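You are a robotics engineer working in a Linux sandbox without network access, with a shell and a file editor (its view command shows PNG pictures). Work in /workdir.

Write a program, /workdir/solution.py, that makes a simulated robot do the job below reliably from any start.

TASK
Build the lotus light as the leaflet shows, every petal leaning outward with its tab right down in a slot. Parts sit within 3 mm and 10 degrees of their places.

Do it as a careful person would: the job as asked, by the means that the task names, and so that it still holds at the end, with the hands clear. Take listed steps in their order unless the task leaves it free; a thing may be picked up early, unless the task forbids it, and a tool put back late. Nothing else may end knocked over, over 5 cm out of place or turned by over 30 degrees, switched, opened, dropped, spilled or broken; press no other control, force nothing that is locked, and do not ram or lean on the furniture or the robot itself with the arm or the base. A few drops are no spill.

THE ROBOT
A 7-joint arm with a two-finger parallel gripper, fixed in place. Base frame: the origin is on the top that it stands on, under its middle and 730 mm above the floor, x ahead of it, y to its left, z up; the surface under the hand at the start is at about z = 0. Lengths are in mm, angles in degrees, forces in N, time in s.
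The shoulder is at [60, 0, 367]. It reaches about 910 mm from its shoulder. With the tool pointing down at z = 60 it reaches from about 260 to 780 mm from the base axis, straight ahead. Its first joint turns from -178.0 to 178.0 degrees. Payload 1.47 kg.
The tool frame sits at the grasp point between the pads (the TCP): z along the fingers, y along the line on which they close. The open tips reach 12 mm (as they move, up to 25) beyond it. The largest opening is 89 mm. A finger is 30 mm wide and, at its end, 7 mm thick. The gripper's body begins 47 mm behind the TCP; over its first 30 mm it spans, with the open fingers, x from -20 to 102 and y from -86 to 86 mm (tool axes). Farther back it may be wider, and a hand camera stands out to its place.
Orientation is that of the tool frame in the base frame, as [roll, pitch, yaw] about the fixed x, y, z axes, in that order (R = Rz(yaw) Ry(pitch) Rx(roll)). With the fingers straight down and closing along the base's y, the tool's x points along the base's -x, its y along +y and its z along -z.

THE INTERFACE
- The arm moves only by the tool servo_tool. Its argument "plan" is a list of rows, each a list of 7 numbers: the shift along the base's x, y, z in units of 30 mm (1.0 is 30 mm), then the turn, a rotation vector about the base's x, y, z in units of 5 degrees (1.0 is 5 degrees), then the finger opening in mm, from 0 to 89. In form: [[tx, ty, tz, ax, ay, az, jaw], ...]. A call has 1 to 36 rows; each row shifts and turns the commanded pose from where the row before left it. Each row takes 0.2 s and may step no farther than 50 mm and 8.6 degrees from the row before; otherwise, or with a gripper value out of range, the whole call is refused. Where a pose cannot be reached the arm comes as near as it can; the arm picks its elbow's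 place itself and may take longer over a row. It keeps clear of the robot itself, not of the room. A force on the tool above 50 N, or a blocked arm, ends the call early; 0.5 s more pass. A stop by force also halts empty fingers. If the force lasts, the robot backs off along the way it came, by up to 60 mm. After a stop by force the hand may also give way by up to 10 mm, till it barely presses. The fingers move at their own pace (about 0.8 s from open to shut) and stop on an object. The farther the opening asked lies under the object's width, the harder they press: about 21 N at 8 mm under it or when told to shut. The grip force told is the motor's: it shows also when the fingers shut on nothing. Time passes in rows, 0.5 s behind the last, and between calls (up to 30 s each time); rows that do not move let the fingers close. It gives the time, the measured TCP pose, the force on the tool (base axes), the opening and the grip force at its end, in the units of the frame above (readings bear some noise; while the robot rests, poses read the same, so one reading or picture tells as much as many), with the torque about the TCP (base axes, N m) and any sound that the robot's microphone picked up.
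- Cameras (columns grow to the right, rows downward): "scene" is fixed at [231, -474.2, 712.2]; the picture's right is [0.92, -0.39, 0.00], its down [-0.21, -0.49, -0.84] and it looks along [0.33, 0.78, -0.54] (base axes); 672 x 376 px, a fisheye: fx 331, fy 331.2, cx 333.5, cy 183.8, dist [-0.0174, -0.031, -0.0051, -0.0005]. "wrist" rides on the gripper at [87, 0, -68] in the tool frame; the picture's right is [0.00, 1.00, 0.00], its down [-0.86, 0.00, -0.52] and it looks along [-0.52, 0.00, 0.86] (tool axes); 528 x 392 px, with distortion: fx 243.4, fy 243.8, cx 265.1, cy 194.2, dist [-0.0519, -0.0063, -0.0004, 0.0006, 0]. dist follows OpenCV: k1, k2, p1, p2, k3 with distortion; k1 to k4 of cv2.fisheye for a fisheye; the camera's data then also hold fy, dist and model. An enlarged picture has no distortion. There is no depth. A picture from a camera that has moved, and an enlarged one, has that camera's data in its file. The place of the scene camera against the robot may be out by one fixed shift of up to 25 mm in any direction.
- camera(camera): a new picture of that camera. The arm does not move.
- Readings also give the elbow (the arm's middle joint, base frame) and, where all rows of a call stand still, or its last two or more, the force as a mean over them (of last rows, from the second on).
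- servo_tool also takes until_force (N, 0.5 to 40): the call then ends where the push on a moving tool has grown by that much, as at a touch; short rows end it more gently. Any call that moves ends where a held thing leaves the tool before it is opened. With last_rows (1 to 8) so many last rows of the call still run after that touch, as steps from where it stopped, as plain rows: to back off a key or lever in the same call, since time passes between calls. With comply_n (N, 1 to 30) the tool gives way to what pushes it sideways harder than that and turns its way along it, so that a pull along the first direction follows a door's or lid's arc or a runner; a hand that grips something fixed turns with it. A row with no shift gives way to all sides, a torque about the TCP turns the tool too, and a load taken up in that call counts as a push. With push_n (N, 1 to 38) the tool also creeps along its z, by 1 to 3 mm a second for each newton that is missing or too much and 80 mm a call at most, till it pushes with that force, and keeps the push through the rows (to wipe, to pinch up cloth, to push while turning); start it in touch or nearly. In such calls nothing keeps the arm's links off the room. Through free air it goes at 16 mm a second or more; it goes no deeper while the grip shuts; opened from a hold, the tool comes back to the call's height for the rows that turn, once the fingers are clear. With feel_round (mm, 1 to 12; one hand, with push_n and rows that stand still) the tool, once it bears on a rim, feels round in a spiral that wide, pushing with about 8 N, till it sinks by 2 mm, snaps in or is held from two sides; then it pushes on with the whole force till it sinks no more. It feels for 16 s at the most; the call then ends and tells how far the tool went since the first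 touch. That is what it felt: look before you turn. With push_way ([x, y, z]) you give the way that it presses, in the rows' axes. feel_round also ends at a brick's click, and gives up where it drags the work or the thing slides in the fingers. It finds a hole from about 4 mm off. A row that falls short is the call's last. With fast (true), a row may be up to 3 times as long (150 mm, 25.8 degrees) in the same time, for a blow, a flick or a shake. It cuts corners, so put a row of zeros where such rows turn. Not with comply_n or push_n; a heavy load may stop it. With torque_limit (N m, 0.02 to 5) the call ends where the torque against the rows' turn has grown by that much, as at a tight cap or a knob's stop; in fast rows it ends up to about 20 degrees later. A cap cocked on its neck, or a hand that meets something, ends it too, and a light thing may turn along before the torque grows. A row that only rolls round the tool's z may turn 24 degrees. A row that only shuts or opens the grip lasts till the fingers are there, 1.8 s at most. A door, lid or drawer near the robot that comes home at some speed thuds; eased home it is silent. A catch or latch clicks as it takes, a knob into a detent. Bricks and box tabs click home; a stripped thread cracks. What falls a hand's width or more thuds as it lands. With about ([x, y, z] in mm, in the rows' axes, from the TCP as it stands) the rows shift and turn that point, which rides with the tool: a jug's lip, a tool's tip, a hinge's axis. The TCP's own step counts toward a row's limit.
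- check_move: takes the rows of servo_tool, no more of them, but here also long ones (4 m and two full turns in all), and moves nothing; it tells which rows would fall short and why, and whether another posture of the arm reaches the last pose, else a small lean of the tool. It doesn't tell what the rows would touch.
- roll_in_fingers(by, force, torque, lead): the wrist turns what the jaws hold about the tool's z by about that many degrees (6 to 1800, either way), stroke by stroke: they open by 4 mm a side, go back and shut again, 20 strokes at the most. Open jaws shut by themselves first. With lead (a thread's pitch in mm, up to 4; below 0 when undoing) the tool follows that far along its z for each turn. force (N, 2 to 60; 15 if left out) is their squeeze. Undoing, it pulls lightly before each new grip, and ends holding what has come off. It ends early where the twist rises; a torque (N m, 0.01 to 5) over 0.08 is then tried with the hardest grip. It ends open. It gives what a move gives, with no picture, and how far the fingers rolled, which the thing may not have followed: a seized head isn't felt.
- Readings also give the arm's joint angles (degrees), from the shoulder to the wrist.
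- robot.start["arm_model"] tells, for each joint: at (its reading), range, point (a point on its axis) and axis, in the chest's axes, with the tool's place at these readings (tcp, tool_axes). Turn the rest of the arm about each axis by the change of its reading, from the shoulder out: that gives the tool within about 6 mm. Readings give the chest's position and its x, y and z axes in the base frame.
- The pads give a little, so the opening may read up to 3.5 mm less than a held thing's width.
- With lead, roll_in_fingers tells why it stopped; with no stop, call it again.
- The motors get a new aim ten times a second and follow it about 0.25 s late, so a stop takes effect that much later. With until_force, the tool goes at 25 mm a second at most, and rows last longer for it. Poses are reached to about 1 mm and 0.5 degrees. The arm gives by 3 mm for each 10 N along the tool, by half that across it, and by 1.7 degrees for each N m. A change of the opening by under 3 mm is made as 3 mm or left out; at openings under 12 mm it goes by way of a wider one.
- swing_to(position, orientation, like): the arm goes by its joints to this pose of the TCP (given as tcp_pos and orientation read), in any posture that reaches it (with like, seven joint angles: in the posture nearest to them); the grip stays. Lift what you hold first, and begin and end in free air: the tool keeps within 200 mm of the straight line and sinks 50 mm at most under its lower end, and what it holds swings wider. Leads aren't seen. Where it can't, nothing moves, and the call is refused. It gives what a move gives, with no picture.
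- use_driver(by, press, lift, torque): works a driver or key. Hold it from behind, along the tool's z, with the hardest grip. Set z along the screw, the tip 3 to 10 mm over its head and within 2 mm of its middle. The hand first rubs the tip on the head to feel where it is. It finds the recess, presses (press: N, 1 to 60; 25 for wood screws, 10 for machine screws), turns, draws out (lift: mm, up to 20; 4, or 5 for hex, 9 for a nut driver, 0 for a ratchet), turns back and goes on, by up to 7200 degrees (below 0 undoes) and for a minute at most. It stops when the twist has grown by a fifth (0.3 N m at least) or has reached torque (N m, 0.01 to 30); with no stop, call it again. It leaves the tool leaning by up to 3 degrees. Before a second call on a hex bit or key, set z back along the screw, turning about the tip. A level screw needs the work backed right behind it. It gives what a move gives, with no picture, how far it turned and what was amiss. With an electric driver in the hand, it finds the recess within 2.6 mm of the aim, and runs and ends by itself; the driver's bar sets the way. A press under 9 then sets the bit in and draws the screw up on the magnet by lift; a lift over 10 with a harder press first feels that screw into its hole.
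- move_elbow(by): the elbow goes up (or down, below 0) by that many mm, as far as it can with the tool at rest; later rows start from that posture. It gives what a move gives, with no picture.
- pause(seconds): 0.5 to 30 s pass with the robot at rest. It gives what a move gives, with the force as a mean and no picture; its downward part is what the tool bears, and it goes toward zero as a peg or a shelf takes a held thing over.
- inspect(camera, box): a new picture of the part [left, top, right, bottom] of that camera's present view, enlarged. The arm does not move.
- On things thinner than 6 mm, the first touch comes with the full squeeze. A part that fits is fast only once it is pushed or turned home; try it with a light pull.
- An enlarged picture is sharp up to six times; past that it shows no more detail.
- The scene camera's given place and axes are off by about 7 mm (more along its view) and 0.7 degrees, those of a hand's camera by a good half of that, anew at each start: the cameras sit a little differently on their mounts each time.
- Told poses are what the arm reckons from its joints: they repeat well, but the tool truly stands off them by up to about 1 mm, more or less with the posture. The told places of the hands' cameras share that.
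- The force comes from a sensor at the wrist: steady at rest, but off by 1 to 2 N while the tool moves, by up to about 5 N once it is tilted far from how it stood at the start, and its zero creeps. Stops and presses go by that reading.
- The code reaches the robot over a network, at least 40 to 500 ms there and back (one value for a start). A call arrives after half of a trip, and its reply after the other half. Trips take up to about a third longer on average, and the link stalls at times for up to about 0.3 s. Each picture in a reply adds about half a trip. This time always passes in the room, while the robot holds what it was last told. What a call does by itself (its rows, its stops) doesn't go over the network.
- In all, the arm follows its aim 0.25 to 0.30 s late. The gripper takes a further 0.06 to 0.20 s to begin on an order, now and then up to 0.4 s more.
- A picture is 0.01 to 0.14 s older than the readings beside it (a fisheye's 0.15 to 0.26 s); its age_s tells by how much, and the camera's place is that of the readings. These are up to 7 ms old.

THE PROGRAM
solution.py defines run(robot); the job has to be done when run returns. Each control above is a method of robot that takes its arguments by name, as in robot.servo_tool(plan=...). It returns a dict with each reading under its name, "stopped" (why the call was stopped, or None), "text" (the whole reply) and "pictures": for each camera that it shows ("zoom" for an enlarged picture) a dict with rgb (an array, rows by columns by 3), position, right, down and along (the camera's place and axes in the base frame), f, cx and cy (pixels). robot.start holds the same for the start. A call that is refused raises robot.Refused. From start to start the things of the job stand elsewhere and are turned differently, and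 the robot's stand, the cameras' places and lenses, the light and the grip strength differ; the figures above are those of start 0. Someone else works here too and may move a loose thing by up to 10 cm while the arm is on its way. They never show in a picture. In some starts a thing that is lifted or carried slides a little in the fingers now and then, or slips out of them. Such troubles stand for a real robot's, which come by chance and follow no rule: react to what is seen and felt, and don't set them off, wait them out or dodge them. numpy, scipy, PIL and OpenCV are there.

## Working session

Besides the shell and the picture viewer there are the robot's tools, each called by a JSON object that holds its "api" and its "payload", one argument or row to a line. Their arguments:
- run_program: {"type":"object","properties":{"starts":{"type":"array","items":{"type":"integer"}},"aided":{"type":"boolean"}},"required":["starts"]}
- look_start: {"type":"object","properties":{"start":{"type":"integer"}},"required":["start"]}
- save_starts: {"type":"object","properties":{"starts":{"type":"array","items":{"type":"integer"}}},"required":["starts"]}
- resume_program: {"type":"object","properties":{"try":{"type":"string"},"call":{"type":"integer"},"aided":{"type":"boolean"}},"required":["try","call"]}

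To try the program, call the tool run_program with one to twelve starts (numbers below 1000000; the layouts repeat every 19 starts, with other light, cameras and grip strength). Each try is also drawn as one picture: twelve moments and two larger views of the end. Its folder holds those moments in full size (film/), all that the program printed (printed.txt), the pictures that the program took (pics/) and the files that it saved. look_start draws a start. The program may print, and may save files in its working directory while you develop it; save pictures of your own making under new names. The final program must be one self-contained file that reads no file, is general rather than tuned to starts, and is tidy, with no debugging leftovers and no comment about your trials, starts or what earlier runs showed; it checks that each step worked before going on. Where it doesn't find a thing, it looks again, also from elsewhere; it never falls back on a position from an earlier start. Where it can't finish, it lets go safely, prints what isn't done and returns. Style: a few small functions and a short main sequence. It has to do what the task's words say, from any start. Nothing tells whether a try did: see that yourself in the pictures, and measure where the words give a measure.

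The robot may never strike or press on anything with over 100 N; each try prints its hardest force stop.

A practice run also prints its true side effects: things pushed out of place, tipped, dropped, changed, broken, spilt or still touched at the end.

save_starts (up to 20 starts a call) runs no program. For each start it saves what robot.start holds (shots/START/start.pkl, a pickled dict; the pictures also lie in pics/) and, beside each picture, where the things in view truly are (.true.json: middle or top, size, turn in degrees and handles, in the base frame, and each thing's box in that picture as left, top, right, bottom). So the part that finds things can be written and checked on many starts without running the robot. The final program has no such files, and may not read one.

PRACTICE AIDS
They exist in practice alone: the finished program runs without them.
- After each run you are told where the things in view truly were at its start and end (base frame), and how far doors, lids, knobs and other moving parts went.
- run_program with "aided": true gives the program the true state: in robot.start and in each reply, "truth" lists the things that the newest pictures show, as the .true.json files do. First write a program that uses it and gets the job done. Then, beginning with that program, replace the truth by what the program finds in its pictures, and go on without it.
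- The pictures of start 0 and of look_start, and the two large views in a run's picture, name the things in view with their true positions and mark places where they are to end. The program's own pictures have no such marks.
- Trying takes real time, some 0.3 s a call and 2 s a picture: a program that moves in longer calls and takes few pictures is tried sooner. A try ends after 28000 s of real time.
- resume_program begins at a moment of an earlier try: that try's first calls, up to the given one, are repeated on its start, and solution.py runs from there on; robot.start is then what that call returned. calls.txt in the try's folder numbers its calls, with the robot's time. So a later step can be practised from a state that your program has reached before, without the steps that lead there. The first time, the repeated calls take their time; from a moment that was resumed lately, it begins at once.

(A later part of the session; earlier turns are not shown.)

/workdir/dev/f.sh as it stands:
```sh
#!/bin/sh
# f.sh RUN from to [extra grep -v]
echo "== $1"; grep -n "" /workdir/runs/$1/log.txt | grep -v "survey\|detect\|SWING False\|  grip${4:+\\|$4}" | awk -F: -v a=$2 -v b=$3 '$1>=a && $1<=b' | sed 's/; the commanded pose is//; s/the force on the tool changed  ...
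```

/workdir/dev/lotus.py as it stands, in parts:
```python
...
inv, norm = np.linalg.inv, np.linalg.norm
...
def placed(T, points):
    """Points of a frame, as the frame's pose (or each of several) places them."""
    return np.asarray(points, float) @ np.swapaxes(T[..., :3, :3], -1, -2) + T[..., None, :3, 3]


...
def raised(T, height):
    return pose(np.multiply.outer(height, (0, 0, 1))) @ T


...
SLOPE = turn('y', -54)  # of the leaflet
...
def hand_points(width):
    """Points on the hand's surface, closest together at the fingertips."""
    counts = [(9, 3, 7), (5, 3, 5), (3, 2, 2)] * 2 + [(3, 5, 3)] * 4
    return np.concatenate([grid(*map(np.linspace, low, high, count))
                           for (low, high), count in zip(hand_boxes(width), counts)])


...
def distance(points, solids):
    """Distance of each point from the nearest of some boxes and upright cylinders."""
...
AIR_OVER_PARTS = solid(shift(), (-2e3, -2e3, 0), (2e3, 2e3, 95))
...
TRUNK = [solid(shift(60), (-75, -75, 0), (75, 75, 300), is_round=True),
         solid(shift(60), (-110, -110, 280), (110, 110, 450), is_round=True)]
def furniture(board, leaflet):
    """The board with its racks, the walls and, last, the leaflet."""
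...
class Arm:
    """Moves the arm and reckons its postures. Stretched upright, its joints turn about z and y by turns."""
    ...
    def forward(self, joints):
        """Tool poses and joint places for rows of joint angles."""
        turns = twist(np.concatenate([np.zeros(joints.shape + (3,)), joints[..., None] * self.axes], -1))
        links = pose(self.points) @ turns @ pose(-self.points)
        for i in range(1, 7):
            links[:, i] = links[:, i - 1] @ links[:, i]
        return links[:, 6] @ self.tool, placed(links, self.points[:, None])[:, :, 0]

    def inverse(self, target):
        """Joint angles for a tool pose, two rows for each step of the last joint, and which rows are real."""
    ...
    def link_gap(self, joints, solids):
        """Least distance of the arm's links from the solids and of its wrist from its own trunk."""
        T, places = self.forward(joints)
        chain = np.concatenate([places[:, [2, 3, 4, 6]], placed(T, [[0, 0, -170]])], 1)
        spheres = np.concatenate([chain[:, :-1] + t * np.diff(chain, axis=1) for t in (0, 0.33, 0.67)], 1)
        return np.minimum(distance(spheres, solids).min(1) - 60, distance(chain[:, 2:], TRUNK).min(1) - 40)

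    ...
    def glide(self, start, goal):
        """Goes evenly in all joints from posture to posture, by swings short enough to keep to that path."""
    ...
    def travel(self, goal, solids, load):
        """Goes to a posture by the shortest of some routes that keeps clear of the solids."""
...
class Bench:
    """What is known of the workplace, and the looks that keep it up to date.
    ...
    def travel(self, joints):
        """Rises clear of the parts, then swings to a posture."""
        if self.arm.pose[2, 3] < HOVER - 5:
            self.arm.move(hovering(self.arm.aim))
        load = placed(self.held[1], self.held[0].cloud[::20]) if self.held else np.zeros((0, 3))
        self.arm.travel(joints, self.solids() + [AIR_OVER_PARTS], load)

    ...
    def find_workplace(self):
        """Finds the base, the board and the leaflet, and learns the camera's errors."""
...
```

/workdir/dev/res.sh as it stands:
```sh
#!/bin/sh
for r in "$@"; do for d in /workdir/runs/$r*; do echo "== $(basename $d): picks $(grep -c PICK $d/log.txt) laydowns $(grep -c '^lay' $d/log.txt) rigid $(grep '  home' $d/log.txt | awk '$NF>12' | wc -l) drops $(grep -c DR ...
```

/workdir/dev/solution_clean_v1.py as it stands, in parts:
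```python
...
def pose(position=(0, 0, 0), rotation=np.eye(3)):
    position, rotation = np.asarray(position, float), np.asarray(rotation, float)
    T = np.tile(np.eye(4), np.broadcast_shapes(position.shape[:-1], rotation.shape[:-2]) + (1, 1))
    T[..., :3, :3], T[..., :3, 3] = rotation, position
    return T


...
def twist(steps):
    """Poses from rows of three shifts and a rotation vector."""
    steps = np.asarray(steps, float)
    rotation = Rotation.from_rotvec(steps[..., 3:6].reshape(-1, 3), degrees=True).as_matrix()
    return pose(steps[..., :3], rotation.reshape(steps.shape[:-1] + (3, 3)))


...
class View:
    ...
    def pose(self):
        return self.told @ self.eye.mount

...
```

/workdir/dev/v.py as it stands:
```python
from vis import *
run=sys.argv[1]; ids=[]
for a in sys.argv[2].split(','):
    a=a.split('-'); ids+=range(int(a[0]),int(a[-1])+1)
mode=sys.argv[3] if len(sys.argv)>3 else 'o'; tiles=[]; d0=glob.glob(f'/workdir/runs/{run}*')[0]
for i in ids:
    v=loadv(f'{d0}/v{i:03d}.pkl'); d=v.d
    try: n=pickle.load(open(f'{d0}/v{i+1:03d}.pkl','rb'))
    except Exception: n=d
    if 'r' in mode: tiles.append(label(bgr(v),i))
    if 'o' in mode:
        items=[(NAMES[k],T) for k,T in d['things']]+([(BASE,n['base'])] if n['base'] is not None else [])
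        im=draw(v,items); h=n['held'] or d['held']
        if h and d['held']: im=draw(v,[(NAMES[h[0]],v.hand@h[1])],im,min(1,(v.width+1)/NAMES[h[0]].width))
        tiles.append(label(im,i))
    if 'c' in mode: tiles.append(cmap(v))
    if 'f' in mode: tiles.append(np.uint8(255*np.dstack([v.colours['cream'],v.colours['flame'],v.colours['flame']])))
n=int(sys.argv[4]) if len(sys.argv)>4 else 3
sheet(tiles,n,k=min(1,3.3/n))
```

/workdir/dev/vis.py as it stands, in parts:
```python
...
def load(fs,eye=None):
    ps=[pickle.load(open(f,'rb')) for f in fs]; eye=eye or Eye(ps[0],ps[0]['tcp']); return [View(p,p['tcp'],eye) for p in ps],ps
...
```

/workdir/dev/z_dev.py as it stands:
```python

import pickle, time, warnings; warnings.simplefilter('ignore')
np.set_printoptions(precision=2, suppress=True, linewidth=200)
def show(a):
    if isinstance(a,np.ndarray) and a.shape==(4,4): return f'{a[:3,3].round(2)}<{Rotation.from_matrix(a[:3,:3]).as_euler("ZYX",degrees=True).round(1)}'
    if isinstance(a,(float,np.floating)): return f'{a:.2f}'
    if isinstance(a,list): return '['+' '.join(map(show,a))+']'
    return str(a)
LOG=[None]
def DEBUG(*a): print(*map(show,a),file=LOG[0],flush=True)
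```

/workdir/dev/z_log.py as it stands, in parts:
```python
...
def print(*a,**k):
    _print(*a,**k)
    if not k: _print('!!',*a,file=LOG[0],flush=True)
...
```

```bash
cd /workdir; sh dev/res.sh 044; grep -n "^base" runs/044_start68/log.txt | cut -c1-400; n=$(grep -n '!!' runs/044_start68/log.txt | head -1 | cut -d: -f1); sh dev/f.sh 044_start68 $((n-14)) $((n+40)); n=$(grep -n '!!' runs/044_start67/log.txt | head -1 | cut -d: -f1); grep -n "PICK\|!!\|  move\|^lay\|^place" runs/044_start67/log.txt | awk -F: -v a=$n '$1>a-15 && $1<a+160' | cut -c1-220
```

```text
== 044_start67: picks 16 laydowns 1 rigid 4 drops 0 t 808.80
270:!! the fingers met something on the way to the pink petal.
283:!! the fingers met something on the way to the pink petal.
296:!! the fingers met something on the way to the pink petal.
309:!! the fingers met something on the way to the pink petal.
630:!! The lotus light is built.
== 044_start68: picks 14 laydowns 2 rigid 3 drops 0 t 763.40
514:!! the fingers met something on the way to the white petal.
600:!! The lotus light is built.
11:base [ 288.83 -149.68   26.07]<[0.5 0.  0. ] board [ 325.35 -150.1     0.  ]<[ 0.3  0.  -0. ] leaflet [174.59  16.94   0.  ]<[-0.1 -0.   0. ] mount [  -0.56  -40.87 -104.33]<[-0.5  0.4 -0.4] grey [0.05 0.08]
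== 044_start68
500: held [ 0.08 -0.29 0.38]<[-0.4 0.6 -0.9] 0.75 33.90 2.90
501: base [-0.1 -0.25 0.02]<[ 0.1 0. -0. ] 0.96
502: foot [ 0.18 0.08 -13.66]<[-0.3 0.6 -0.7] [0.30 0.20 0.00]
503: home [0.13 0.25 0.34]<[-0.3 0.6 -0.7] [0.30 0.20 0.00] 33.90 2.90
504:photo 125 604.90 [ 251. -178.1 110.1]<[ 37.5 1. 179.4]
505: base [-0.38 0.2 -0.06]<[-0.2 -0. -0. ] 0.96
506: sits white petal [-0.05 0.19 0.01]<[0.5 0.8 0. ] 0.89
507:PICK white petal [ 133.43 -318.09 11.97]<[90.6 72.8 3. ] hold 0 [-12. 0. 19.12]<[ 0. 20. 0.] lean 52.83 50.06
508: reach 1 True [ 14. 68. -69. 91. -159. -27. -124.]
509:photo 126 619.70 [ 459.1 -429. 189.9]<[-90.6 -52.7 178.5]
510: seen [-0.79 0.73 -0.93]<[-0.2 1.1 -0. ] 0.89
511:photo 127 621.10 [ 458.1 -430.7 79.6]<[-91.2 -54.1 178.9]
512: seen [-1.47 0.16 -1.05]<[-0.2 1.5 -0. ] 0.90
513: move 624.90 short by [-0.05 -2.17 3.81] 
514:!! Looking again: the fingers met something on the way to the white petal.
515: move 626.40 short by [-0.73 2.1 -2.5 ] 
516:photo 128 631.10 [ 471.9 -456.9 343.3]<[ 35.5 -0.1 179.9]
517:photo 129 633.00 [ 456.9 -367.6 327.9]<[ 90.4 14.8 179.9]
518:photo 130 641.70 [ 375.6 -410.4 328.4]<[145.4 15. 179.9]
524:PICK white petal [ 133.26 -316.2 12.21]<[90.3 73.4 1.2] hold 2 [ 6. -0. 20.5]<[180. 70. 0.] lean 3.44 58.15
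525: reach 1 True [ -41. 35. -9. 93. 4. 50. -141.]
526:photo 131 659.40 [ 457.3 -469.2 190.2]<[ 89.7 3.3 -179.8]
527: seen [ 0.21 -0.08 -0.11]<[-0.1 0.8 -0.2] 0.91
528:photo 132 661.00 [ 457.3 -468.1 78.5]<[ 89.8 4.3 -179.6]
529: seen [ 0.46 -0.37 -0.44]<[-0.2 0.6 -0.2] 0.92
530: closed 12.50 11.30 [0.50 0.20 0.00]
532:place white petal [ 2.55 0.01 21.34]<[ 0.4 -70.2 179.5] False False
533: reach 1 True [-43. 2. -4. 140. 5. 38. 84.]
535:lay [ 20.98 -144.05 14.9 ]<[-135. 73. -0.] 2.76
536:photo 133 701.10 [ 322.5 -199.9 328.3]<[102.4 15. 180. ]
537:photo 134 709.40 [ 252.1 -258.4 328. ]<[ 157.5 14.9 -179.9]
538:photo 135 711.40 [ 260.6 -349.7 328.3]<[-147.3 15.3 179.9]
541:PICK white petal [ 17.42 -146.35 11.87]<[-134.5 72.8 0.2] hold 0 [-12. 0. 19.12]<[ 0. 15. 0.] lean 57.84 61.91
542: reach 1 True [ -75. 25. -1. 119. 47. 80. -150.]
543:photo 136 721.70 [ 313.9 -324.9 190.2]<[ 46. -57.8 179.7]
544: seen [-0.43 1.34 0.43]<[0. 0.9 0.2] 0.87
545:photo 137 723.10 [ 314.4 -327.5 77.9]<[ 45.8 -58.7 179.8]
546: seen [-0.23 1.15 0.84]<[-0. 1.6 0.3] 0.91
547: closed 34.50 3.90 [-0.90 -0.40 1.50]
549:photo 138 734.40 [ 312.8 -326.7 63.6]<[ 45.7 -59.3 179.8]
550: held [ 0.19 -0.16 -1.55]<[ 0.8 0.8 -0.4] 0.85 34.50 3.10
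551: leg [ -76. 26. -1. 118. 48. 82. -150.] [-31. -17. -2. 157. -0. 55. 3.] z 190.00 192.00 lean 59 len 199.00 195.00
552: reach 1 True [-31. -17. -3. 157. -0. 56. 3.]
553:place white petal [ 3.97 -0.15 46.12]<[179.3 -15.8 179.8] True True
263:PICK pink petal [-103.51  417.51   18.65]<[123.3  34.2  -5.8] hold 2 [-12.    0.   20.5]<[ 0. 40.  0.] lean 7.39 27.31
269:  move 345.70 short by [-0.26  0.61  3.48] stopped in row 1: the force on the tool changed by as much as was aske []
270:!! Looking again: the fingers met something on the way to the pink petal.
276:PICK pink petal [-99.22 419.91  18.06]<[123.4  34.3  -5.3] hold 3 [-12.     0.    20.49]<[-0. 50.  0.] lean 16.83 30.93
282:  move 375.50 short by [ 1.28 -0.34  8.91] stopped in row 2: the force on the tool changed by as much as was aske []
283:!! Looking again: the fingers met something on the way to the pink petal.
289:PICK pink petal [-99.07 418.79  18.03]<[125.5  33.   -1.1] hold 0 [-8.5  0.  15.5]<[ 0. 50.  0.] lean 17.06 35.07
295:  move 414.20 short by [-0.17 -0.06  5.01] stopped in row 1: the force on the tool changed by as much as was aske []
296:!! Looking again: the fingers met something on the way to the pink petal.
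302:PICK pink petal [-98.5  419.03  20.93]<[124.4  34.9  -2.7] hold 2 [-8.5  0.  19. ]<[ 0. 60.  0.] lean 25.14 38.75
308:  move 446.20 short by [0.01 0.19 6.59] stopped in row 2: the force on the tool changed by as much as was aske []
309:!! Looking again: the fingers met something on the way to the pink petal.
315:PICK pink petal [-99.27 420.65  18.89]<[120.3  34.7  -5.3] hold 0 [-5.  0. 17.]<[180.  70.   0.] lean 35.38 43.66
325:place pink petal [-35.13  -0.13   1.57]<[  2.1 -74.2 177.7] False False
329:lay [100.97 271.02  19.09]<[75.1 52.   0. ] 22.24
335:PICK pink petal [ 98.74 272.31  16.03]<[74.8 50.8 -0. ] hold 0 [-12.    0.   12.5]<[ 0. 10.  0.] lean 40.76 46.08
341:  move 522.90 short by [ 0.79 -0.23  2.35]  []
348:place pink petal [17.51 -0.17 39.82]<[-179.9  -10.2  179.6] True True
369:  move 558.00 short by [0.41 0.07 1.65] stopped in row 4: the force on the tool changed by as much as was aske []
379:PICK white petal [ -53.85 -154.15   21.88]<[-90.4   3.3   0.3] hold 0 [-5.    0.   14.62]<[ 0. -5.  0.] lean 8.29 48.55
390:place white petal [ 0.59 -0.06 44.76]<[179.9   5.  180. ] True True
425:PICK white petal [  35.97 -153.74   21.82]<[-89.3   3.8   0.3] hold 0 [ 6.    0.   14.62]<[0. 0. 0.] lean 3.77 51.75
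```

```bash
cd /workdir/dev; cat > t50.py <<'EOF'
from vis import *
import types
st=pickle.load(open('/workdir/runs/044_start68/state.pkl','rb'))
r=types.SimpleNamespace(start=st['start'])
arm=Arm(r)
solids=furniture(st['board'],st['leaflet'])
print(st['leaflet'].round(1))
d=pickle.load(open('/workdir/runs/044_start68/v127.pkl','rb'))
hand=d['hand']
q0=np.array([14,68,-69,91,-159,-27,-124.])
for dz in (110,0,-20,-45):
    T=raised(hand,dz)
    q,real=arm.inverse(T)
    q=q[real]; 
    for qq in q[np.argsort(np.abs(q-q0)[:,[2,4,6]].sum(1))[:1]]:
        Tt,pl=arm.forward(qq[None])
        print(dz,qq.round(), 'gap',arm.link_gap(qq[None],solids[-2:]).round())
        print(pl[0].round().tolist(), distance(pl[0],solids[-2:]).round(), placed(inv(st['leaflet']@SLOPE),pl[0]).round().tolist())
print(arm.points.round())
EOF
python t50.py; grep -n "" /workdir/runs/044_start68/calls.txt | awk '$2>615 && $2<630'; ls /workdir/runs/044_start68/film
```

```text
[[   1.    -0.    -0.   499.8]
 [   0.     1.    -0.  -132.1]
 [   0.     0.     1.     0. ]
 [   0.     0.     0.     1. ]]
110 [  15.   69.  -70.   92. -158.  -26. -123.] gap [107.]
[[60.0, 0.0, 367.0], [60.0, -0.0, 367.0], [324.0, 73.0, 471.0], [344.0, 27.0, 454.0], [530.0, -257.0, 367.0], [530.0, -257.0, 367.0], [463.0, -309.0, 277.0]] [546. 546. 393. 368. 167. 167. 168.] [[39.0, 134.0, 571.0], [39.0, 134.0, 571.0], [278.0, 206.0, 418.0], [276.0, 160.0, 393.0], [315.0, -125.0, 192.0], [315.0, -125.0, 192.0], [203.0, -177.0, 193.0]]
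0 [  14.   84.  -68.   88. -144.  -23. -123.] gap [42.]
[[60.0, 0.0, 367.0], [60.0, -0.0, 367.0], [343.0, 70.0, 396.0], [357.0, 24.0, 376.0], [530.0, -257.0, 257.0], [530.0, -257.0, 257.0], [463.0, -309.0, 167.0]] [546. 546. 334. 311. 102. 102. 103.] [[39.0, 134.0, 571.0], [39.0, 134.0, 571.0], [229.0, 203.0, 359.0], [221.0, 156.0, 336.0], [226.0, -125.0, 127.0], [226.0, -125.0, 127.0], [114.0, -177.0, 128.0]]
-20 [  14.   88.  -68.   87. -142.  -23. -123.] gap [30.]
[[60.0, 0.0, 367.0], [60.0, -0.0, 367.0], [345.0, 69.0, 380.0], [357.0, 22.0, 360.0], [530.0, -257.0, 237.0], [530.0, -257.0, 237.0], [463.0, -309.0, 147.0]] [546. 546. 323. 302.  90.  90.  92.] [[39.0, 134.0, 571.0], [39.0, 134.0, 571.0], [216.0, 202.0, 348.0], [207.0, 155.0, 327.0], [209.0, -125.0, 115.0], [209.0, -125.0, 115.0], [97.0, -177.0, 117.0]]
-45 [  13.   92.  -68.   85. -138.  -23. -123.] gap [16.]
[[60.0, 0.0, 367.0], [60.0, -0.0, 367.0], [345.0, 68.0, 357.0], [356.0, 20.0, 338.0], [530.0, -257.0, 212.0], [530.0, -257.0, 212.0], [463.0, -309.0, 122.0]] [546. 546. 310. 290.  76.  76.  77.] [[39.0, 134.0, 571.0], [39.0, 134.0, 571.0], [199.0, 200.0, 335.0], [189.0, 153.0, 315.0], [189.0, -125.0, 101.0], [189.0, -125.0, 101.0], [77.0, -177.0, 102.0]]
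[[  60.    0.  367.]
 [  60.   -0.  367.]
 [  60.   -0.  660.]
 [ 113.    0.  660.]
 [  35.    0. 1003.]
 [  35.    0. 1003.]
 [ -41.    0. 1100.]]
489:489 616.4 s swing_to
490:490 618.9 s swing_to
491:491 618.9 s check_move
492:492 619.7 s servo_tool
493:493 619.8 s inspect
494:494 621.1 s servo_tool
495:495 621.2 s inspect
496:496 622.5 s pause
497:497 624.9 s servo_tool
498:498 626.4 s servo_tool
499:499 628.8 s swing_to
00_0s.png
01_35s.png
02_67s.png
03_101s.png
04_148s.png
05_187s.png
06_259s.png
07_320s.png
08_446s.png
09_612s.png
10_690s.png
11_767s.png
```

```bash
cd /workdir; cat > solution.py <<'EOF'
import numpy as np, cv2
def run(robot):
    print(robot.start['joint angles'], robot.start['text'][:900])
    r=robot.camera(camera='scene'); p=r['pictures']['scene']
    cv2.imwrite('my_scene.png',p['rgb'][...,::-1])
    r=robot.inspect(camera='scene',box=[60,0,330,180])
    cv2.imwrite('my_zoom.png',r['pictures']['zoom']['rgb'][...,::-1])
EOF
```

```text
(no output)
```

{"api": "resume_program", "payload": {
  "try": "044_start68",
  "call": 497
}}

```text
start 68: the program ran to its end; ended at 625 s after 2 calls; force stops 0; side effects: lotus leaflet is still touched; picture: runs/045_start68/film.png
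truly, at the start (base frame, mm): electric tea light middle [447.0, -187.0, 25.0], turned 169.0 degrees; pink lotus petal middle [224.0, 197.0, 40.0], turned -90.0 degrees; pink lotus petal middle [314.0, 197.0, 40.0], turned -90.0 degrees; pink lotus petal middle [483.0, 211.0, 8.0], turned 77.0 degrees; pink lotus petal middle [269.0, 87.0, 40.0], turned -90.0 degrees; pink lotus petal middle [359.0, 87.0, 40.0], turned -90.0 degrees; white lotus petal middle [224.0, -490.0, 45.0], turned -90.0 degrees; white lotus petal middle [314.0, -490.0, 45.0], turned -90.0 degrees; white lotus petal middle [459.0, -443.0, 10.0], turned 88.0 degrees; white lotus petal middle [269.0, -390.0, 45.0], turned -90.0 degrees; white lotus petal middle [359.0, -390.0, 45.0], turned -90.0 degrees; lotus base middle [289.0, -150.0, 16.0], turned -90.0 degrees; lotus project board middle [324.0, -150.0, 11.0], turned -90.0 degrees; lotus leaflet middle [596.0, -134.0, 133.0], turned -90.0 degrees
truly, at the end (base frame, mm): electric tea light middle [289.0, -151.0, 37.0], turned 162.0 degrees; pink lotus petal middle [351.0, -195.0, 44.0], turned -36.0 degrees; pink lotus petal middle [266.0, -223.0, 44.0], turned -108.0 degrees; pink lotus petal middle [213.0, -151.0, 44.0], turned -180.0 degrees; pink lotus petal middle [350.0, -106.0, 44.0], turned 36.0 degrees; pink lotus petal middle [265.0, -79.0, 44.0], turned 108.0 degrees; white lotus petal middle [331.0, -150.0, 49.0], turned 0.0 degrees; white lotus petal middle [302.0, -111.0, 49.0], turned 72.0 degrees; white lotus petal middle [459.0, -443.0, 10.0], turned 88.0 degrees; white lotus petal middle [302.0, -191.0, 49.0], turned -72.0 degrees; white lotus petal middle [255.0, -176.0, 49.0], turned -143.0 degrees; lotus project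 board middle [324.0, -151.0, 11.0], turned -90.0 degrees; lotus base middle [289.0, -151.0, 16.0], turned -90.0 degrees; lotus leaflet middle [602.0, -135.0, 133.0], turned -90.0 degrees
[13.1, 91.2, -67.0, 83.9, -143.4, -22.4, -117.9] t: 624.9
tcp_pos: [458.8, -431.9, 37.9]
orientation: [179.2, -54.8, -91.3]
force: [0.9, 0.7, -0.8]
ft_torque: [-0.16, 0.07, -0.12]
width: 46.4
finger_force: 0.1
joint angles: [13.1, 91.2, -67.0, 83.9, -143.4, -22.4, -117.9]
elbow: [356.0, 19.0, 341.1]
joints allow a turn about the tool's z of: [320.0, -80.0]
the forearm leant on something, up to 20 N
chest position: [0.0, -0.0, 367.2]
chest axes: [[1.0, 0.0, 0.0004], [0.0, 1.0, -0.0001], [-0.0004, 0.0001, 1.0]]
```

View /workdir/runs/045_start68/my_zoom.png

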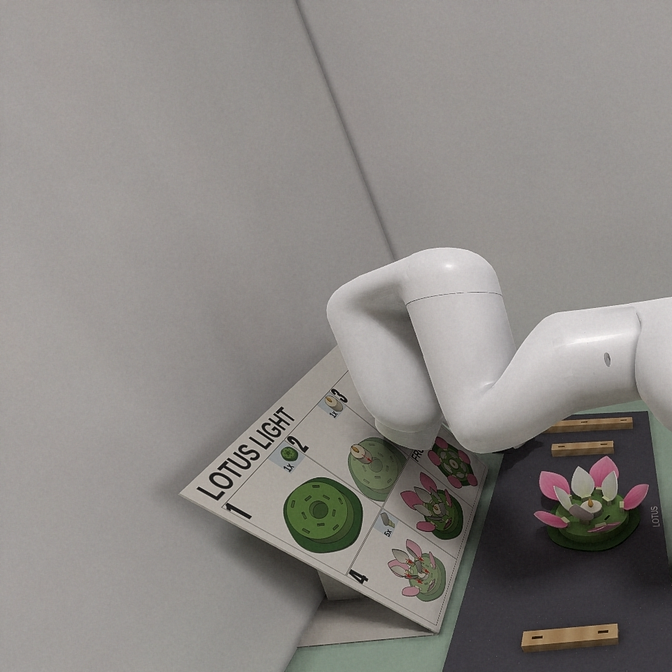

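```bash
cd /workdir; cp dev/solution_clean_v1.py solution.py; grep -l "leant" -r runs --include=*.txt | head; cd dev; cat >> t50.py <<'EOF'
q=np.array([[13.1, 91.2, -67.0, 83.9, -143.4, -22.4, -117.9]])
turns = twist(np.concatenate([np.zeros(q.shape + (3,)), q[..., None] * arm.axes], -1))
links = pose(arm.points) @ turns @ pose(-arm.points)
for i in range(1,7): links[:,i]=links[:,i-1]@links[:,i]
L=inv(st['leaflet']@SLOPE)
for i in range(7): print(i+1,'axes in leaflet frame (x,y,z cols) z-row', (L@links[0,i])[2,:3].round(2), placed(L@links[0,i],arm.points[i]).round())
EOF
python t50.py | tail -7
```

```text
runs/045_start68/printed.txt
1 axes in leaflet frame (x,y,z cols) z-row [-0.79  0.18  0.59] [[ 39. 134. 571.]]
2 axes in leaflet frame (x,y,z cols) z-row [-0.57  0.18 -0.8 ] [[ 39. 134. 571.]]
3 axes in leaflet frame (x,y,z cols) z-row [-0.39 -0.46 -0.8 ] [[202. 199. 337.]]
4 axes in leaflet frame (x,y,z cols) z-row [ 0.75 -0.46 -0.47] [[191. 152. 316.]]
5 axes in leaflet frame (x,y,z cols) z-row [-0.33  0.82 -0.47] [[ 188. -122.   96.]]
6 axes in leaflet frame (x,y,z cols) z-row [-0.49  0.82 -0.31] [[ 188. -122.   96.]]
7 axes in leaflet frame (x,y,z cols) z-row [-0.49 -0.81 -0.31] [[  78. -178.  103.]]
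```

```bash
cd /workdir; cat > dev/z_shape.py <<'EOF'
def run(robot):
    arm=Arm(robot); out=[]
    for q in ([-15,5,0,60,0,-20,0],[-15,5,0,60,90,-20,0],[-15,5,0,60,170,20,0],[-15,5,0,60,-90,20,0],[20,50,-60,80,-90,20,0],[0,0,0,55,0,55,0]):
        q=np.array(q,float)
        print(arm.forward(q[None])[0][0,:3,3].round())
        try: arm.glide(arm.joints,q)
        except Trouble as e: print(e)
        arm.load()
        p=robot.inspect(camera='scene',box=[130,0,520,300])['pictures']['zoom']
        out.append((arm.joints,p)); print(arm.joints)
    pickle.dump((dict(robot.start),out),open('shape.pkl','wb'))
EOF
cat src/*.py dev/z_dev.py dev/z_shape.py > solution.py; python - <<'EOF'
import pickle,glob
for f in sorted(glob.glob('/workdir/shots/*/start.pkl'),key=lambda s:int(s.split('/')[-2])):
    s=pickle.load(open(f,'rb')); p=s['pictures']['scene']; print(f.split('/')[-2],p['position'],p['along'])
EOF
```

```text
0 [ 231.  -474.2  712.2] [ 0.3317  0.7759 -0.5367]
1 [  81.4 -493.8  561.5] [ 0.9483  0.1868 -0.2565]
2 [ 375.9 -487.9  550.6] [-0.7265  0.3628 -0.5836]
3 [ 72.  625.3 567.3] [ 0.6624 -0.7449 -0.0803]
4 [202.3 483.4 707.3] [-0.534  -0.5002 -0.6817]
5 [ 390.  -648.9  538.3] [-0.2993  0.0352 -0.9535]
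6 [ 80.6 489.6 562.3] [ 0.9221 -0.3113 -0.23  ]
7 [240.3 493.4 544.6] [ 0.6123 -0.2002 -0.7649]
8 [ 72.2 650.  705.3] [ 0.6698  0.0014 -0.7425]
9 [411.3 631.6 704.7] [ 0.339  -0.5562 -0.7588]
10 [ 407.4 -499.1  697.7] [ 0.2254  0.029  -0.9738]
11 [231.5 468.9 727.6] [ 0.3439 -0.9362 -0.0726]
12 [ 67.4 474.6 557.7] [ 0.5258 -0.767  -0.3677]
13 [381.4 482.  709.3] [-0.5618 -0.5441 -0.6232]
14 [ 206.8 -484.8  543.6] [-0.3967  0.4581 -0.7955]
15 [418.7 636.4 546.2] [ 0.5657 -0.4106 -0.7151]
16 [392.3 482.2 703.1] [-0.2305 -0.537  -0.8115]
17 [231.  474.1 712.4] [ 0.3317 -0.7804 -0.5301]
18 [ 42.  632.9 542.7] [-0.2431 -0.516  -0.8214]
```

{"api": "run_program", "payload": {
  "starts": [0]
}}

```text
start 0: the program ran to its end; ended at 34 s after 22 calls; force stops 1, the hardest at 50 N; side effects: none; picture: runs/046_start0/film.png
truly, at the start (base frame, mm): electric tea light middle [407.0, -196.0, 25.0], turned -118.0 degrees; pink lotus petal middle [404.0, 297.0, 40.0], turned -90.0 degrees; pink lotus petal middle [269.0, 187.0, 40.0], turned -90.0 degrees; pink lotus petal middle [359.0, 187.0, 40.0], turned -90.0 degrees; white lotus petal middle [224.0, -390.0, 45.0], turned -90.0 degrees; white lotus petal middle [314.0, -390.0, 45.0], turned -90.0 degrees; white lotus petal middle [505.0, -340.0, 6.0], turned 44.0 degrees; white lotus petal middle [269.0, -290.0, 45.0], turned -90.0 degrees; white lotus petal middle [359.0, -290.0, 45.0], turned -90.0 degrees; lotus leaflet middle [589.0, -50.0, 133.0], turned -90.0 degrees; lotus project board middle [324.0, -50.0, 11.0], turned -90.0 degrees; lotus base middle [289.0, -50.0, 16.0], turned -90.0 degrees
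truly, at the end (base frame, mm): electric tea light middle [407.0, -196.0, 25.0], turned -118.0 degrees; pink lotus petal middle [224.0, 297.0, 40.0], turned -90.0 degrees; pink lotus petal middle [314.0, 297.0, 40.0], turned -90.0 degrees; pink lotus petal middle [404.0, 297.0, 40.0], turned -90.0 degrees; pink lotus petal middle [269.0, 187.0, 40.0], turned -90.0 degrees; pink lotus petal middle [359.0, 187.0, 40.0], turned -90.0 degrees; white lotus petal middle [224.0, -390.0, 45.0], turned -90.0 degrees; white lotus petal middle [314.0, -390.0, 45.0], turned -90.0 degrees; white lotus petal middle [505.0, -340.0, 6.0], turned 44.0 degrees; white lotus petal middle [269.0, -290.0, 45.0], turned -90.0 degrees; white lotus petal middle [359.0, -290.0, 45.0], turned -90.0 degrees
[ 520. -123. 1098.]
[-20.6   4.9   7.8  60.2   3.3 -19.9  -4.9]
[ 543. -291.  957.]
[-13.1   5.1  -2.   60.3  88.9 -20.2   1. ]
[ 625. -149.  990.]
[-11.9   5.1  -3.4  59.7 169.7  19.6   0.7]
[ 626. -165.  978.]
[ -5.    5.1 -11.6  60.  -87.9  18.9  -0.5]
[ 773. -328.  438.]
the arm was stopped on its way
[ -4.3   9.  -14.   62.5 -88.2  19.5  -1.3]
[607.   0. 907.]
[-0.5 -0.3  0.6 55.6 -0.3 54.5  0. ]
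```

```bash
cd /workdir; cat > dev/z_shape.py <<'EOF'
def run(robot):
    b=Bench(robot); b.find_workplace(); arm=b.arm; out=[]
    for q in ([10,0,0,135,0,45,0],[10,0,0,135,90,30,0],[10,0,0,135,170,-45,0],[10,0,0,135,-90,30,0],[60,45,-60,130,-90,20,0],[-30,45,60,130,90,20,0]):
        q=np.array(q,float); T=arm.forward(q[None])[0]
        g=(arm.link_gap(q[None],b.solids()+[AIR_OVER_PARTS])[0], distance(placed(T,hand_points(20)),b.solids()+[AIR_OVER_PARTS]+TRUNK).min())
        print(T[0,:3,3].round(),g)
        if min(g)<50: continue
        try: b.travel(q)
        except Trouble as e: print(e)
        arm.load()
        p=robot.inspect(camera='scene',box=[130,0,520,300])['pictures']['zoom']
        out.append((arm.joints,p)); print(arm.joints)
    pickle.dump((dict(robot.start),out),open('shape.pkl','wb'))
EOF
cat src/*.py dev/z_dev.py dev/z_shape.py > solution.py
```

```text
(no output)
```

{"api": "run_program", "payload": {
  "starts": [3]
}}

```text
start 3: the program ran to its end; ended at 73 s after 41 calls; force stops 0; side effects: none; picture: runs/047_start3/film.png
truly, at the start (base frame, mm): electric tea light middle [648.0, -94.0, 25.0], turned 42.0 degrees; pink lotus petal middle [160.0, 156.0, 40.0], turned -45.0 degrees; pink lotus petal middle [229.0, 190.0, 10.0], turned -156.0 degrees; pink lotus petal middle [304.0, 318.0, 13.0], turned 94.0 degrees; pink lotus petal middle [270.0, 110.0, 40.0], turned -45.0 degrees; pink lotus petal middle [334.0, 174.0, 40.0], turned -45.0 degrees; white lotus petal middle [646.0, -329.0, 45.0], turned -45.0 degrees; white lotus petal middle [710.0, -266.0, 45.0], turned -45.0 degrees; white lotus petal middle [774.0, -202.0, 45.0], turned -45.0 degrees; white lotus petal middle [607.0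, -227.0, 45.0], turned -45.0 degrees; white lotus petal middle [671.0, -163.0, 45.0], turned -45.0 degrees; lotus base middle [452.0, -43.0, 16.0], turned -45.0 degrees; lotus project board middle [477.0, -18.0, 11.0], turned -45.0 degrees; lotus leaflet middle [668.0, 172.0, 133.0], turned -46.0 degrees
truly, at the end (base frame, mm): electric tea light middle [648.0, -94.0, 25.0], turned 42.0 degrees; pink lotus petal middle [160.0, 156.0, 40.0], turned -45.0 degrees; pink lotus petal middle [229.0, 190.0, 10.0], turned -156.0 degrees; pink lotus petal middle [304.0, 318.0, 13.0], turned 94.0 degrees; pink lotus petal middle [270.0, 110.0, 40.0], turned -45.0 degrees; pink lotus petal middle [334.0, 174.0, 40.0], turned -45.0 degrees; white lotus petal middle [646.0, -329.0, 45.0], turned -45.0 degrees; white lotus petal middle [710.0, -266.0, 45.0], turned -45.0 degrees; white lotus petal middle [774.0, -202.0, 45.0], turned -45.0 degrees; white lotus petal middle [607.0, -227.0, 45.0], turned -45.0 degrees; white lotus petal middle [671.0, -163.0, 45.0], turned -45.0 degrees; lotus leaflet middle [668.0, 172.0, 133.0], turned -46.0 degrees; lotus project board middle [477.0, -18.0, 11.0], turned -45.0 degrees; lotus base middle [452.0, -43.0, 16.0], turned -45.0 degrees
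calibration 6 0.23
[479.  74. 226.] (np.float64(134.19352884541803), np.float64(105.73218247302921))
[ 18.5   0.   -8.5 135.    0.2  44.9  -0.2]
[570. 148. 295.] (np.float64(134.19352884541803), np.float64(115.77945617744484))
[ 17.6   0.2  -7.7 134.9  89.6  30.1   0.1]
[339.   9. 228.] (np.float64(125.48380574719835), np.float64(45.865896934765686))
[590.  35. 294.] (np.float64(134.19352884541803), np.float64(127.3886005224432))
[ 16.6   0.1  -6.7 135.  -90.6  29.7   0.5]
[ 571. -102.  152.] (np.float64(68.06964982504189), np.float64(-19.210261931677266))
[452. 344. 152.] (np.float64(68.08315184216565), np.float64(-19.165717790544207))
```

```bash
cd /workdir/dev; cat > t51.py <<'EOF'
from vis import *
import types, json
def chain(arm,q):
    turns = twist(np.concatenate([np.zeros(q.shape + (3,)), q[..., None] * arm.axes], -1))
    links = pose(arm.points) @ turns @ pose(-arm.points)
    for i in range(1,7): links[:,i]=links[:,i-1]@links[:,i]
    return links[0]
SPH=eval(sys.argv[1])
def overlay(arm,q,p,rgb):
    im=np.ascontiguousarray(rgb[...,::-1]); L=chain(arm,np.array([q]))
    R=np.c_[p['right'],p['down'],p['along']]
    for k,(i,j,off) in enumerate(SPH):
        c=placed(L[i],arm.points[j]+np.array(off))[0]; l=R.T@(c-np.array(p['position']))
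        u=l[:2]/l[2]*p['f']+[p['cx'],p['cy']]; r=60*p['f']/l[2]
        col=(0,0,255) if off[1]==0 else (0,160,0)
        cv2.circle(im,tuple(np.int32(u)),int(r),col,1,cv2.LINE_AA); cv2.circle(im,tuple(np.int32(u)),2,col,-1)
    return im
st,out=pickle.load(open('/workdir/runs/047_start3/shape.pkl','rb'))
arm=Arm(types.SimpleNamespace(start=st))
tiles=[overlay(arm,q,p,p['rgb']) for q,p in out]
f=sorted(glob.glob('/workdir/runs/045_start68/pics/*zoom.json'))[-1]; p=json.load(open(f))
tiles.append(overlay(arm,[13.1, 91.2, -67.0, 83.9, -143.4, -22.4, -117.9],p,cv2.imread(f[:-4]+'png')[...,::-1]))
tiles=[cv2.resize(t,(672,672)) for t in tiles]
cv2.imwrite('/tmp/m1.png',np.vstack([np.hstack(tiles[:2]),np.hstack(tiles[2:4])]))
EOF
python t51.py "[(2,2,(0,0,0)),(3,3,(0,0,0)),(4,4,(0,0,0)),(4,4,(0,-55,0)),(3,3,(0,-55,0)),(6,6,(0,0,0)),(4,4,(0,0,-170))]"
```

```text
(no output)
```

View /tmp/m1.png

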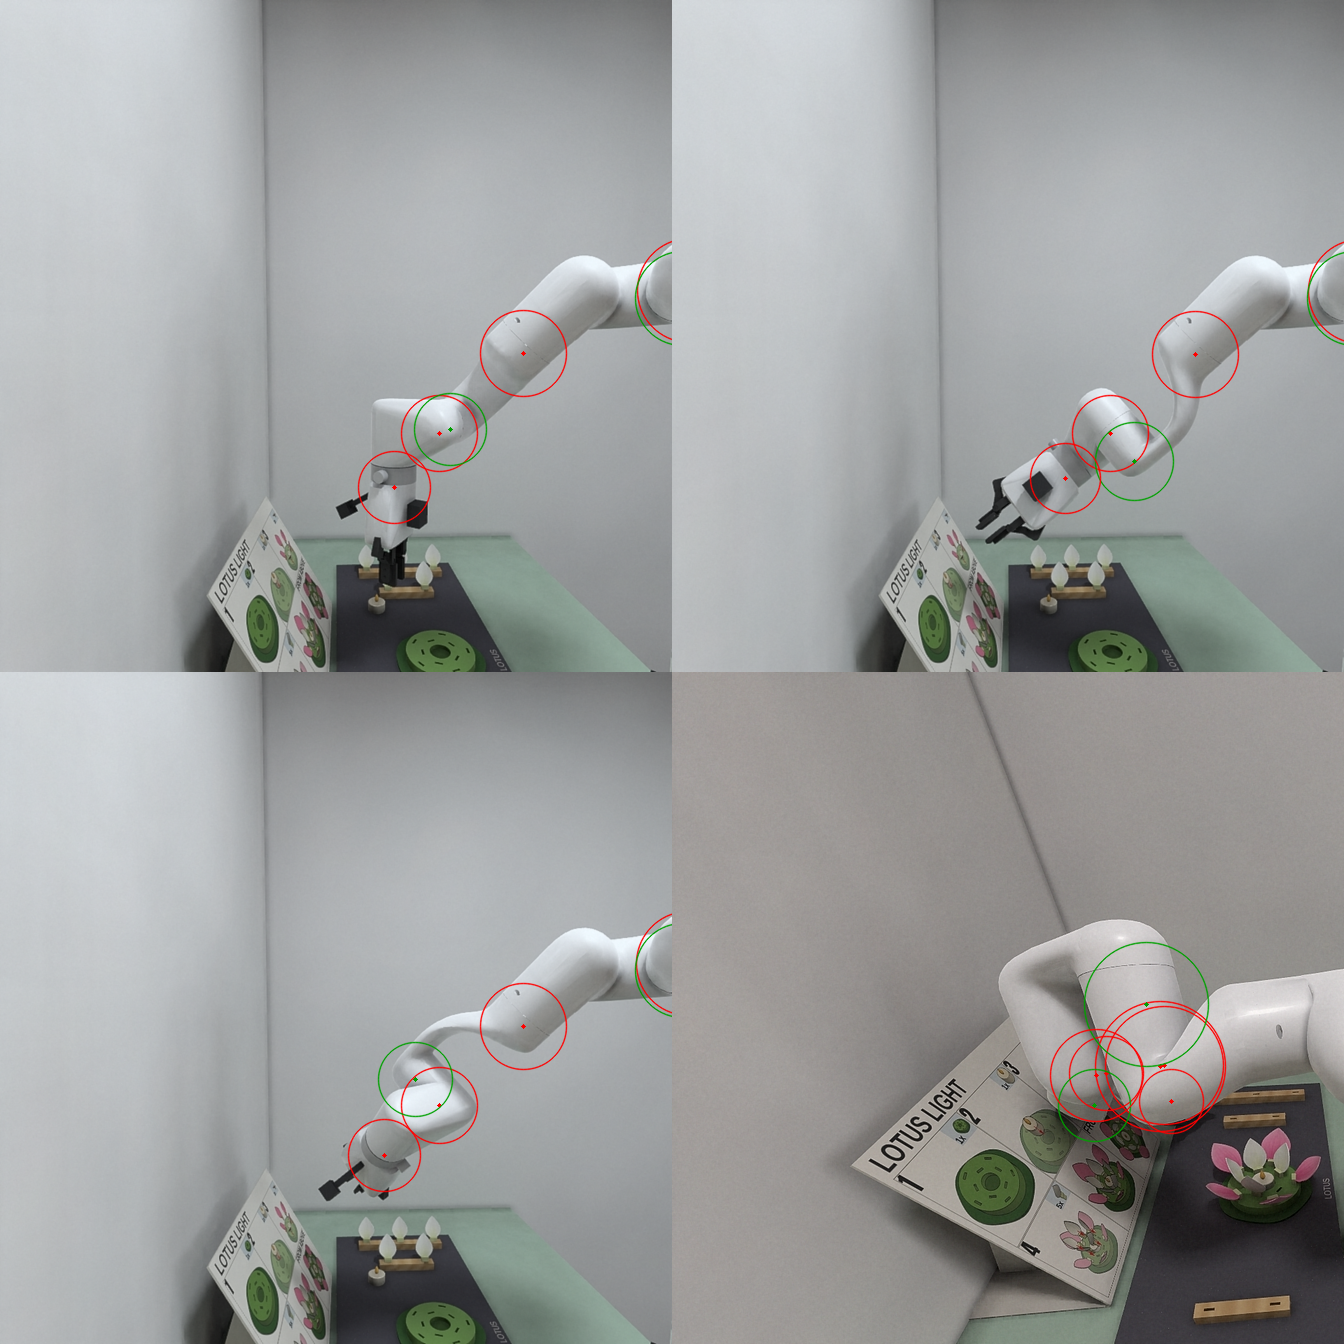

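```bash
cd /workdir; grep -n "^base\|^survey" runs/044_start67/log.txt | cut -c1-260 | head -8; for d in runs/04[014]_*; do s=${d##*start}; echo "$(basename $d) L$((s%19)) $(grep '^base' $d/log.txt | sed 's/mount.*//; s/  */ /g')"; done; cd dev; python v.py 044_start67 1-3 r 3
```

```text
11:base [ 288.86 -349.49   25.98]<[-0.2  0.   0. ] board [ 318.56 -418.15    0.  ]<[-2.  0.  0.] leaflet [183.73 113.47  -0.  ]<[ 2.2 -0.   0. ] mount [  -4.    -38.48 -104.42]<[ 0.1 -0.2  0.2] grey [0.04 0.06]
28:survey [ 376.42 -480.21   25.  ] [[white petal [ -47.55 -157.96   21.88]<[-88.8   3.3   0.3]] [white petal [  42.23 -155.08   21.82]<[-87.7   3.8   0.3]] [white petal [  90.15 -254.29   21.33]<[-87.2   2.2   0.4]] [white petal [   0.25 -256.5    21.83]<[-87
80:survey [ 326.63 -112.23   25.  ] [[white petal [ -46.16 -158.06   21.88]<[-89.3   3.3   0.3]] [white petal [  43.64 -155.94   21.82]<[-88.2   3.8   0.3]] [white petal [  90.72 -255.55   21.33]<[-87.6   2.2   0.4]] [white petal [   0.81 -257.01   21.83]<[-87
275:survey [225.64  -1.55  25.  ] [[white petal [ -46.95 -155.6    21.88]<[-89.8   3.3   0.3]] [white petal [  42.87 -154.24   21.82]<[-88.7   3.8   0.3]] [white petal [  89.11 -254.25   21.33]<[-88.1   2.2   0.4]] [white petal [  -0.81 -254.94   21.83]<[-88. 
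288:survey [225.85  -2.07  25.  ] [[white petal [ -49.67 -156.06   21.88]<[-90.1   3.3   0.3]] [white petal [  40.15 -155.22   21.82]<[-89.    3.8   0.3]] [white petal [  85.8  -255.49   21.33]<[-88.5   2.2   0.4]] [white petal [  -4.12 -255.66   21.83]<[-88.3
301:survey [225.35  -3.04  25.  ] [[white petal [ -50.05 -155.56   21.88]<[-90.1   3.3   0.3]] [white petal [  39.78 -154.75   21.82]<[-89.    3.8   0.3]] [white petal [  85.41 -255.03   21.33]<[-88.5   2.2   0.4]] [white petal [  -4.51 -255.18   21.83]<[-88.4
314:survey [226.15  -3.31  25.  ] [[white petal [ -50.9  -155.06   21.88]<[-90.2   3.3   0.3]] [white petal [  38.92 -154.35   21.82]<[-89.1   3.8   0.3]] [white petal [  84.43 -254.69   21.33]<[-88.5   2.2   0.4]] [white petal [  -5.49 -254.73   21.83]<[-88.4
334:survey [ 424.21 -153.97   25.  ] [[white petal [ -53.85 -154.15   21.88]<[-90.4   3.3   0.3]] [white petal [  35.97 -153.74   21.82]<[-89.3   3.8   0.3]] [white petal [  81.16 -254.22   21.33]<[-88.7   2.2   0.4]] [white petal [  -8.76 -253.97   21.83]<[-8
040_start39 L1 base [451.94 -42.83 26.05]<[44.7 0. 0. ] board [474.69 -15.51 0. ]<[44.9 -0. 0. ] leaflet [168.04 -0.8 -0. ]<[0.2 0. 0. ] 
040_start40 L2 base [289.12 -49.88 26.01]<[72.4 0. 0. ] board [326.1 -50.42 0. ]<[ 0.2 -0. -0. ] leaflet [173.34 -5.05 -0. ]<[ 1. -0. 0.] 
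040_start41 L3 base [451.84 -43.18 26.06]<[-26.9 0. 0. ] board [476.21 -18.37 0. ]<[45.1 -0. -0. ] leaflet [174.89 6.01 0. ]<[-0.7 0. 0. ] 
040_start42 L4 base [240.4 169.47 26.1 ]<[-27.3 0. 0. ] board [264.62 197.71 0. ]<[44.8 -0. 0. ] leaflet [170.24 -77.69 -0. ]<[-0.4 0. -0. ] 
040_start43 L5 base [ 288.51 -349.4 25.98]<[0.4 0. 0. ] board [ 326.28 -349.96 0. ]<[ 0.2 0. -0. ] leaflet [173.37 2.38 0. ]<[-0.3 -0. 0. ] 
040_start44 L6 base [288.44 -49.72 26.06]<[0.3 0. 0. ] board [324.1 -50.01 0. ]<[ 0.2 0. -0. ] leaflet [175.04 2.65 0. ]<[-1.3 -0. 0. ] 
040_start45 L7 base [289.09 -0.11 25.99]<[71.1 0. 0. ] board [323.92 0.91 -0. ]<[-0.3 -0. -0. ] leaflet [174.64 -37.69 -0. ]<[-2.9 -0. 0. ] 
040_start46 L8 base [289.17 150.09 25.88]<[71.1 0. 0. ] board [326.54 152.42 -0. ]<[-0.8 0. 0. ] leaflet [175.37 3. 0. ]<[ 0.4 -0. -0. ] 
040_start47 L9 base [289.19 -99.63 26.14]<[-0.1 0. 0. ] board [324.27 -96.47 0. ]<[ 0.2 -0. -0. ] leaflet [167.36 -1.85 -0. ]<[0.1 0. 0. ] 
040_start48 L10 base [ 289.13 -349.9 26.05]<[-0.3 0. 0. ] board [ 324.49 -416.06 0. ]<[-0.6 0. 0. ] leaflet [179.62 112.29 -0. ]<[ 0.3 0. -0. ] 
040_start49 L11 base [ 288.69 -150.73 26.17]<[72.5 0. 0. ] board [ 324.5 -153.29 0. ]<[ 0. 0. -0.] leaflet [173.78 17.79 0. ]<[ 0.1 -0. 0. ] 
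040_start50 L12 base [275.11 133.79 25.91]<[-27.2 0. 0. ] board [300.27 160.53 -0. ]<[44.8 -0. 0. ] leaflet [167.56 -0.25 -0. ]<[ 0.6 0. -0. ] 
041_start51 L13 base [ 289.19 -149.74 25.98]<[72. 0. 0.] board [ 325.32 -148.13 0. ]<[ 0.2 -0. -0. ] leaflet [177.56 22.09 -0. ]<[-2. 0. 0.] 
041_start52 L14 base [ 289.18 -150.23 25.91]<[-0.6 0. 0. ] board [ 321.87 -148.94 -0. ]<[-0.1 -0. -0. ] leaflet [177.39 21.67 0. ]<[ 1.5 -0. 0. ] 
041_start53 L15 base [288.04 -99.56 26.21]<[-0. 0. 0.] board [322.41 -99.48 0. ]<[ 0. 0. -0.] leaflet [177.14 12.37 0. ]<[-1.3 0. 0. ] 
041_start54 L16 base [288.73 -0.03 26.03]<[71.7 0. 0. ] board [323.39 1.56 0. ]<[-0.2 0. -0. ] leaflet [181.5 -2.46 0. ]<[ 0.4 -0. 0. ] 
041_start55 L17 base [289.12 -99.63 26.24]<[71.8 0. 0. ] board [323.26 -96.97 0. ]<[ 0.2 -0. -0. ] leaflet [176.87 -38.57 -0. ]<[0.6 0. 0. ] 
041_start56 L18 base [288.64 149.73 26.07]<[0.1 0. 0. ] board [323.58 149.57 0. ]<[ 0.1 0. -0. ] leaflet [178.25 18.81 0. ]<[ 0.6 -0. 0. ] 
041_start57 L0 base [289.01 -49.19 26.1 ]<[-0.2 0. 0. ] board [323.08 -44.45 -0. ]<[ 0.3 -0. 0. ] leaflet [166.6 -9.12 0. ]<[-0.5 -0. -0. ] 
041_start58 L1 base [451.65 -43.33 26.04]<[45.3 0. 0. ] board [475.82 -16.75 -0. ]<[45.2 0. -0. ] leaflet [168.82 5.58 0. ]<[ 0.2 -0. 0. ] 
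041_start59 L2 base [288.82 -49.81 25.82]<[0.1 0. 0. ] board [325.39 -50.02 -0. ]<[ 0.1 0. -0. ] leaflet [174.71 -6.79 0. ]<[ 0.8 -0. 0. ] 
041_start60 L3 base [452.03 -42.76 26.03]<[-27.7 0. 0. ] board [476.19 -14.28 0. ]<[44.3 0. -0. ] leaflet [174.58 -1.78 -0. ]<[-0.8 0. 0. ] 
041_start61 L4 base [239.25 168.82 25.94]<[-26.5 0. 0. ] board [264.02 193.02 -0. ]<[45.4 0. -0. ] leaflet [173.21 -71.1 -0. ]<[ 0.1 -0. 0. ] 
041_start62 L5 base [ 289.09 -349.78 25.99]<[-0.5 0. 0. ] board [ 322.02 -347.54 -0. ]<[-0.4 0. 0. ] leaflet [171.89 4.89 -0. ]<[-0.5 -0. -0. ] 
044_start67 L10 base [ 288.86 -349.49 25.98]<[-0.2 0. 0. ] board [ 318.56 -418.15 0. ]<[-2. 0. 0.] leaflet [183.73 113.47 -0. ]<[ 2.2 -0. 0. ] 
044_start68 L11 base [ 288.83 -149.68 26.07]<[0.5 0. 0. ] board [ 325.35 -150.1 0. ]<[ 0.3 0. -0. ] leaflet [174.59 16.94 0. ]<[-0.1 -0. 0. ] 
```

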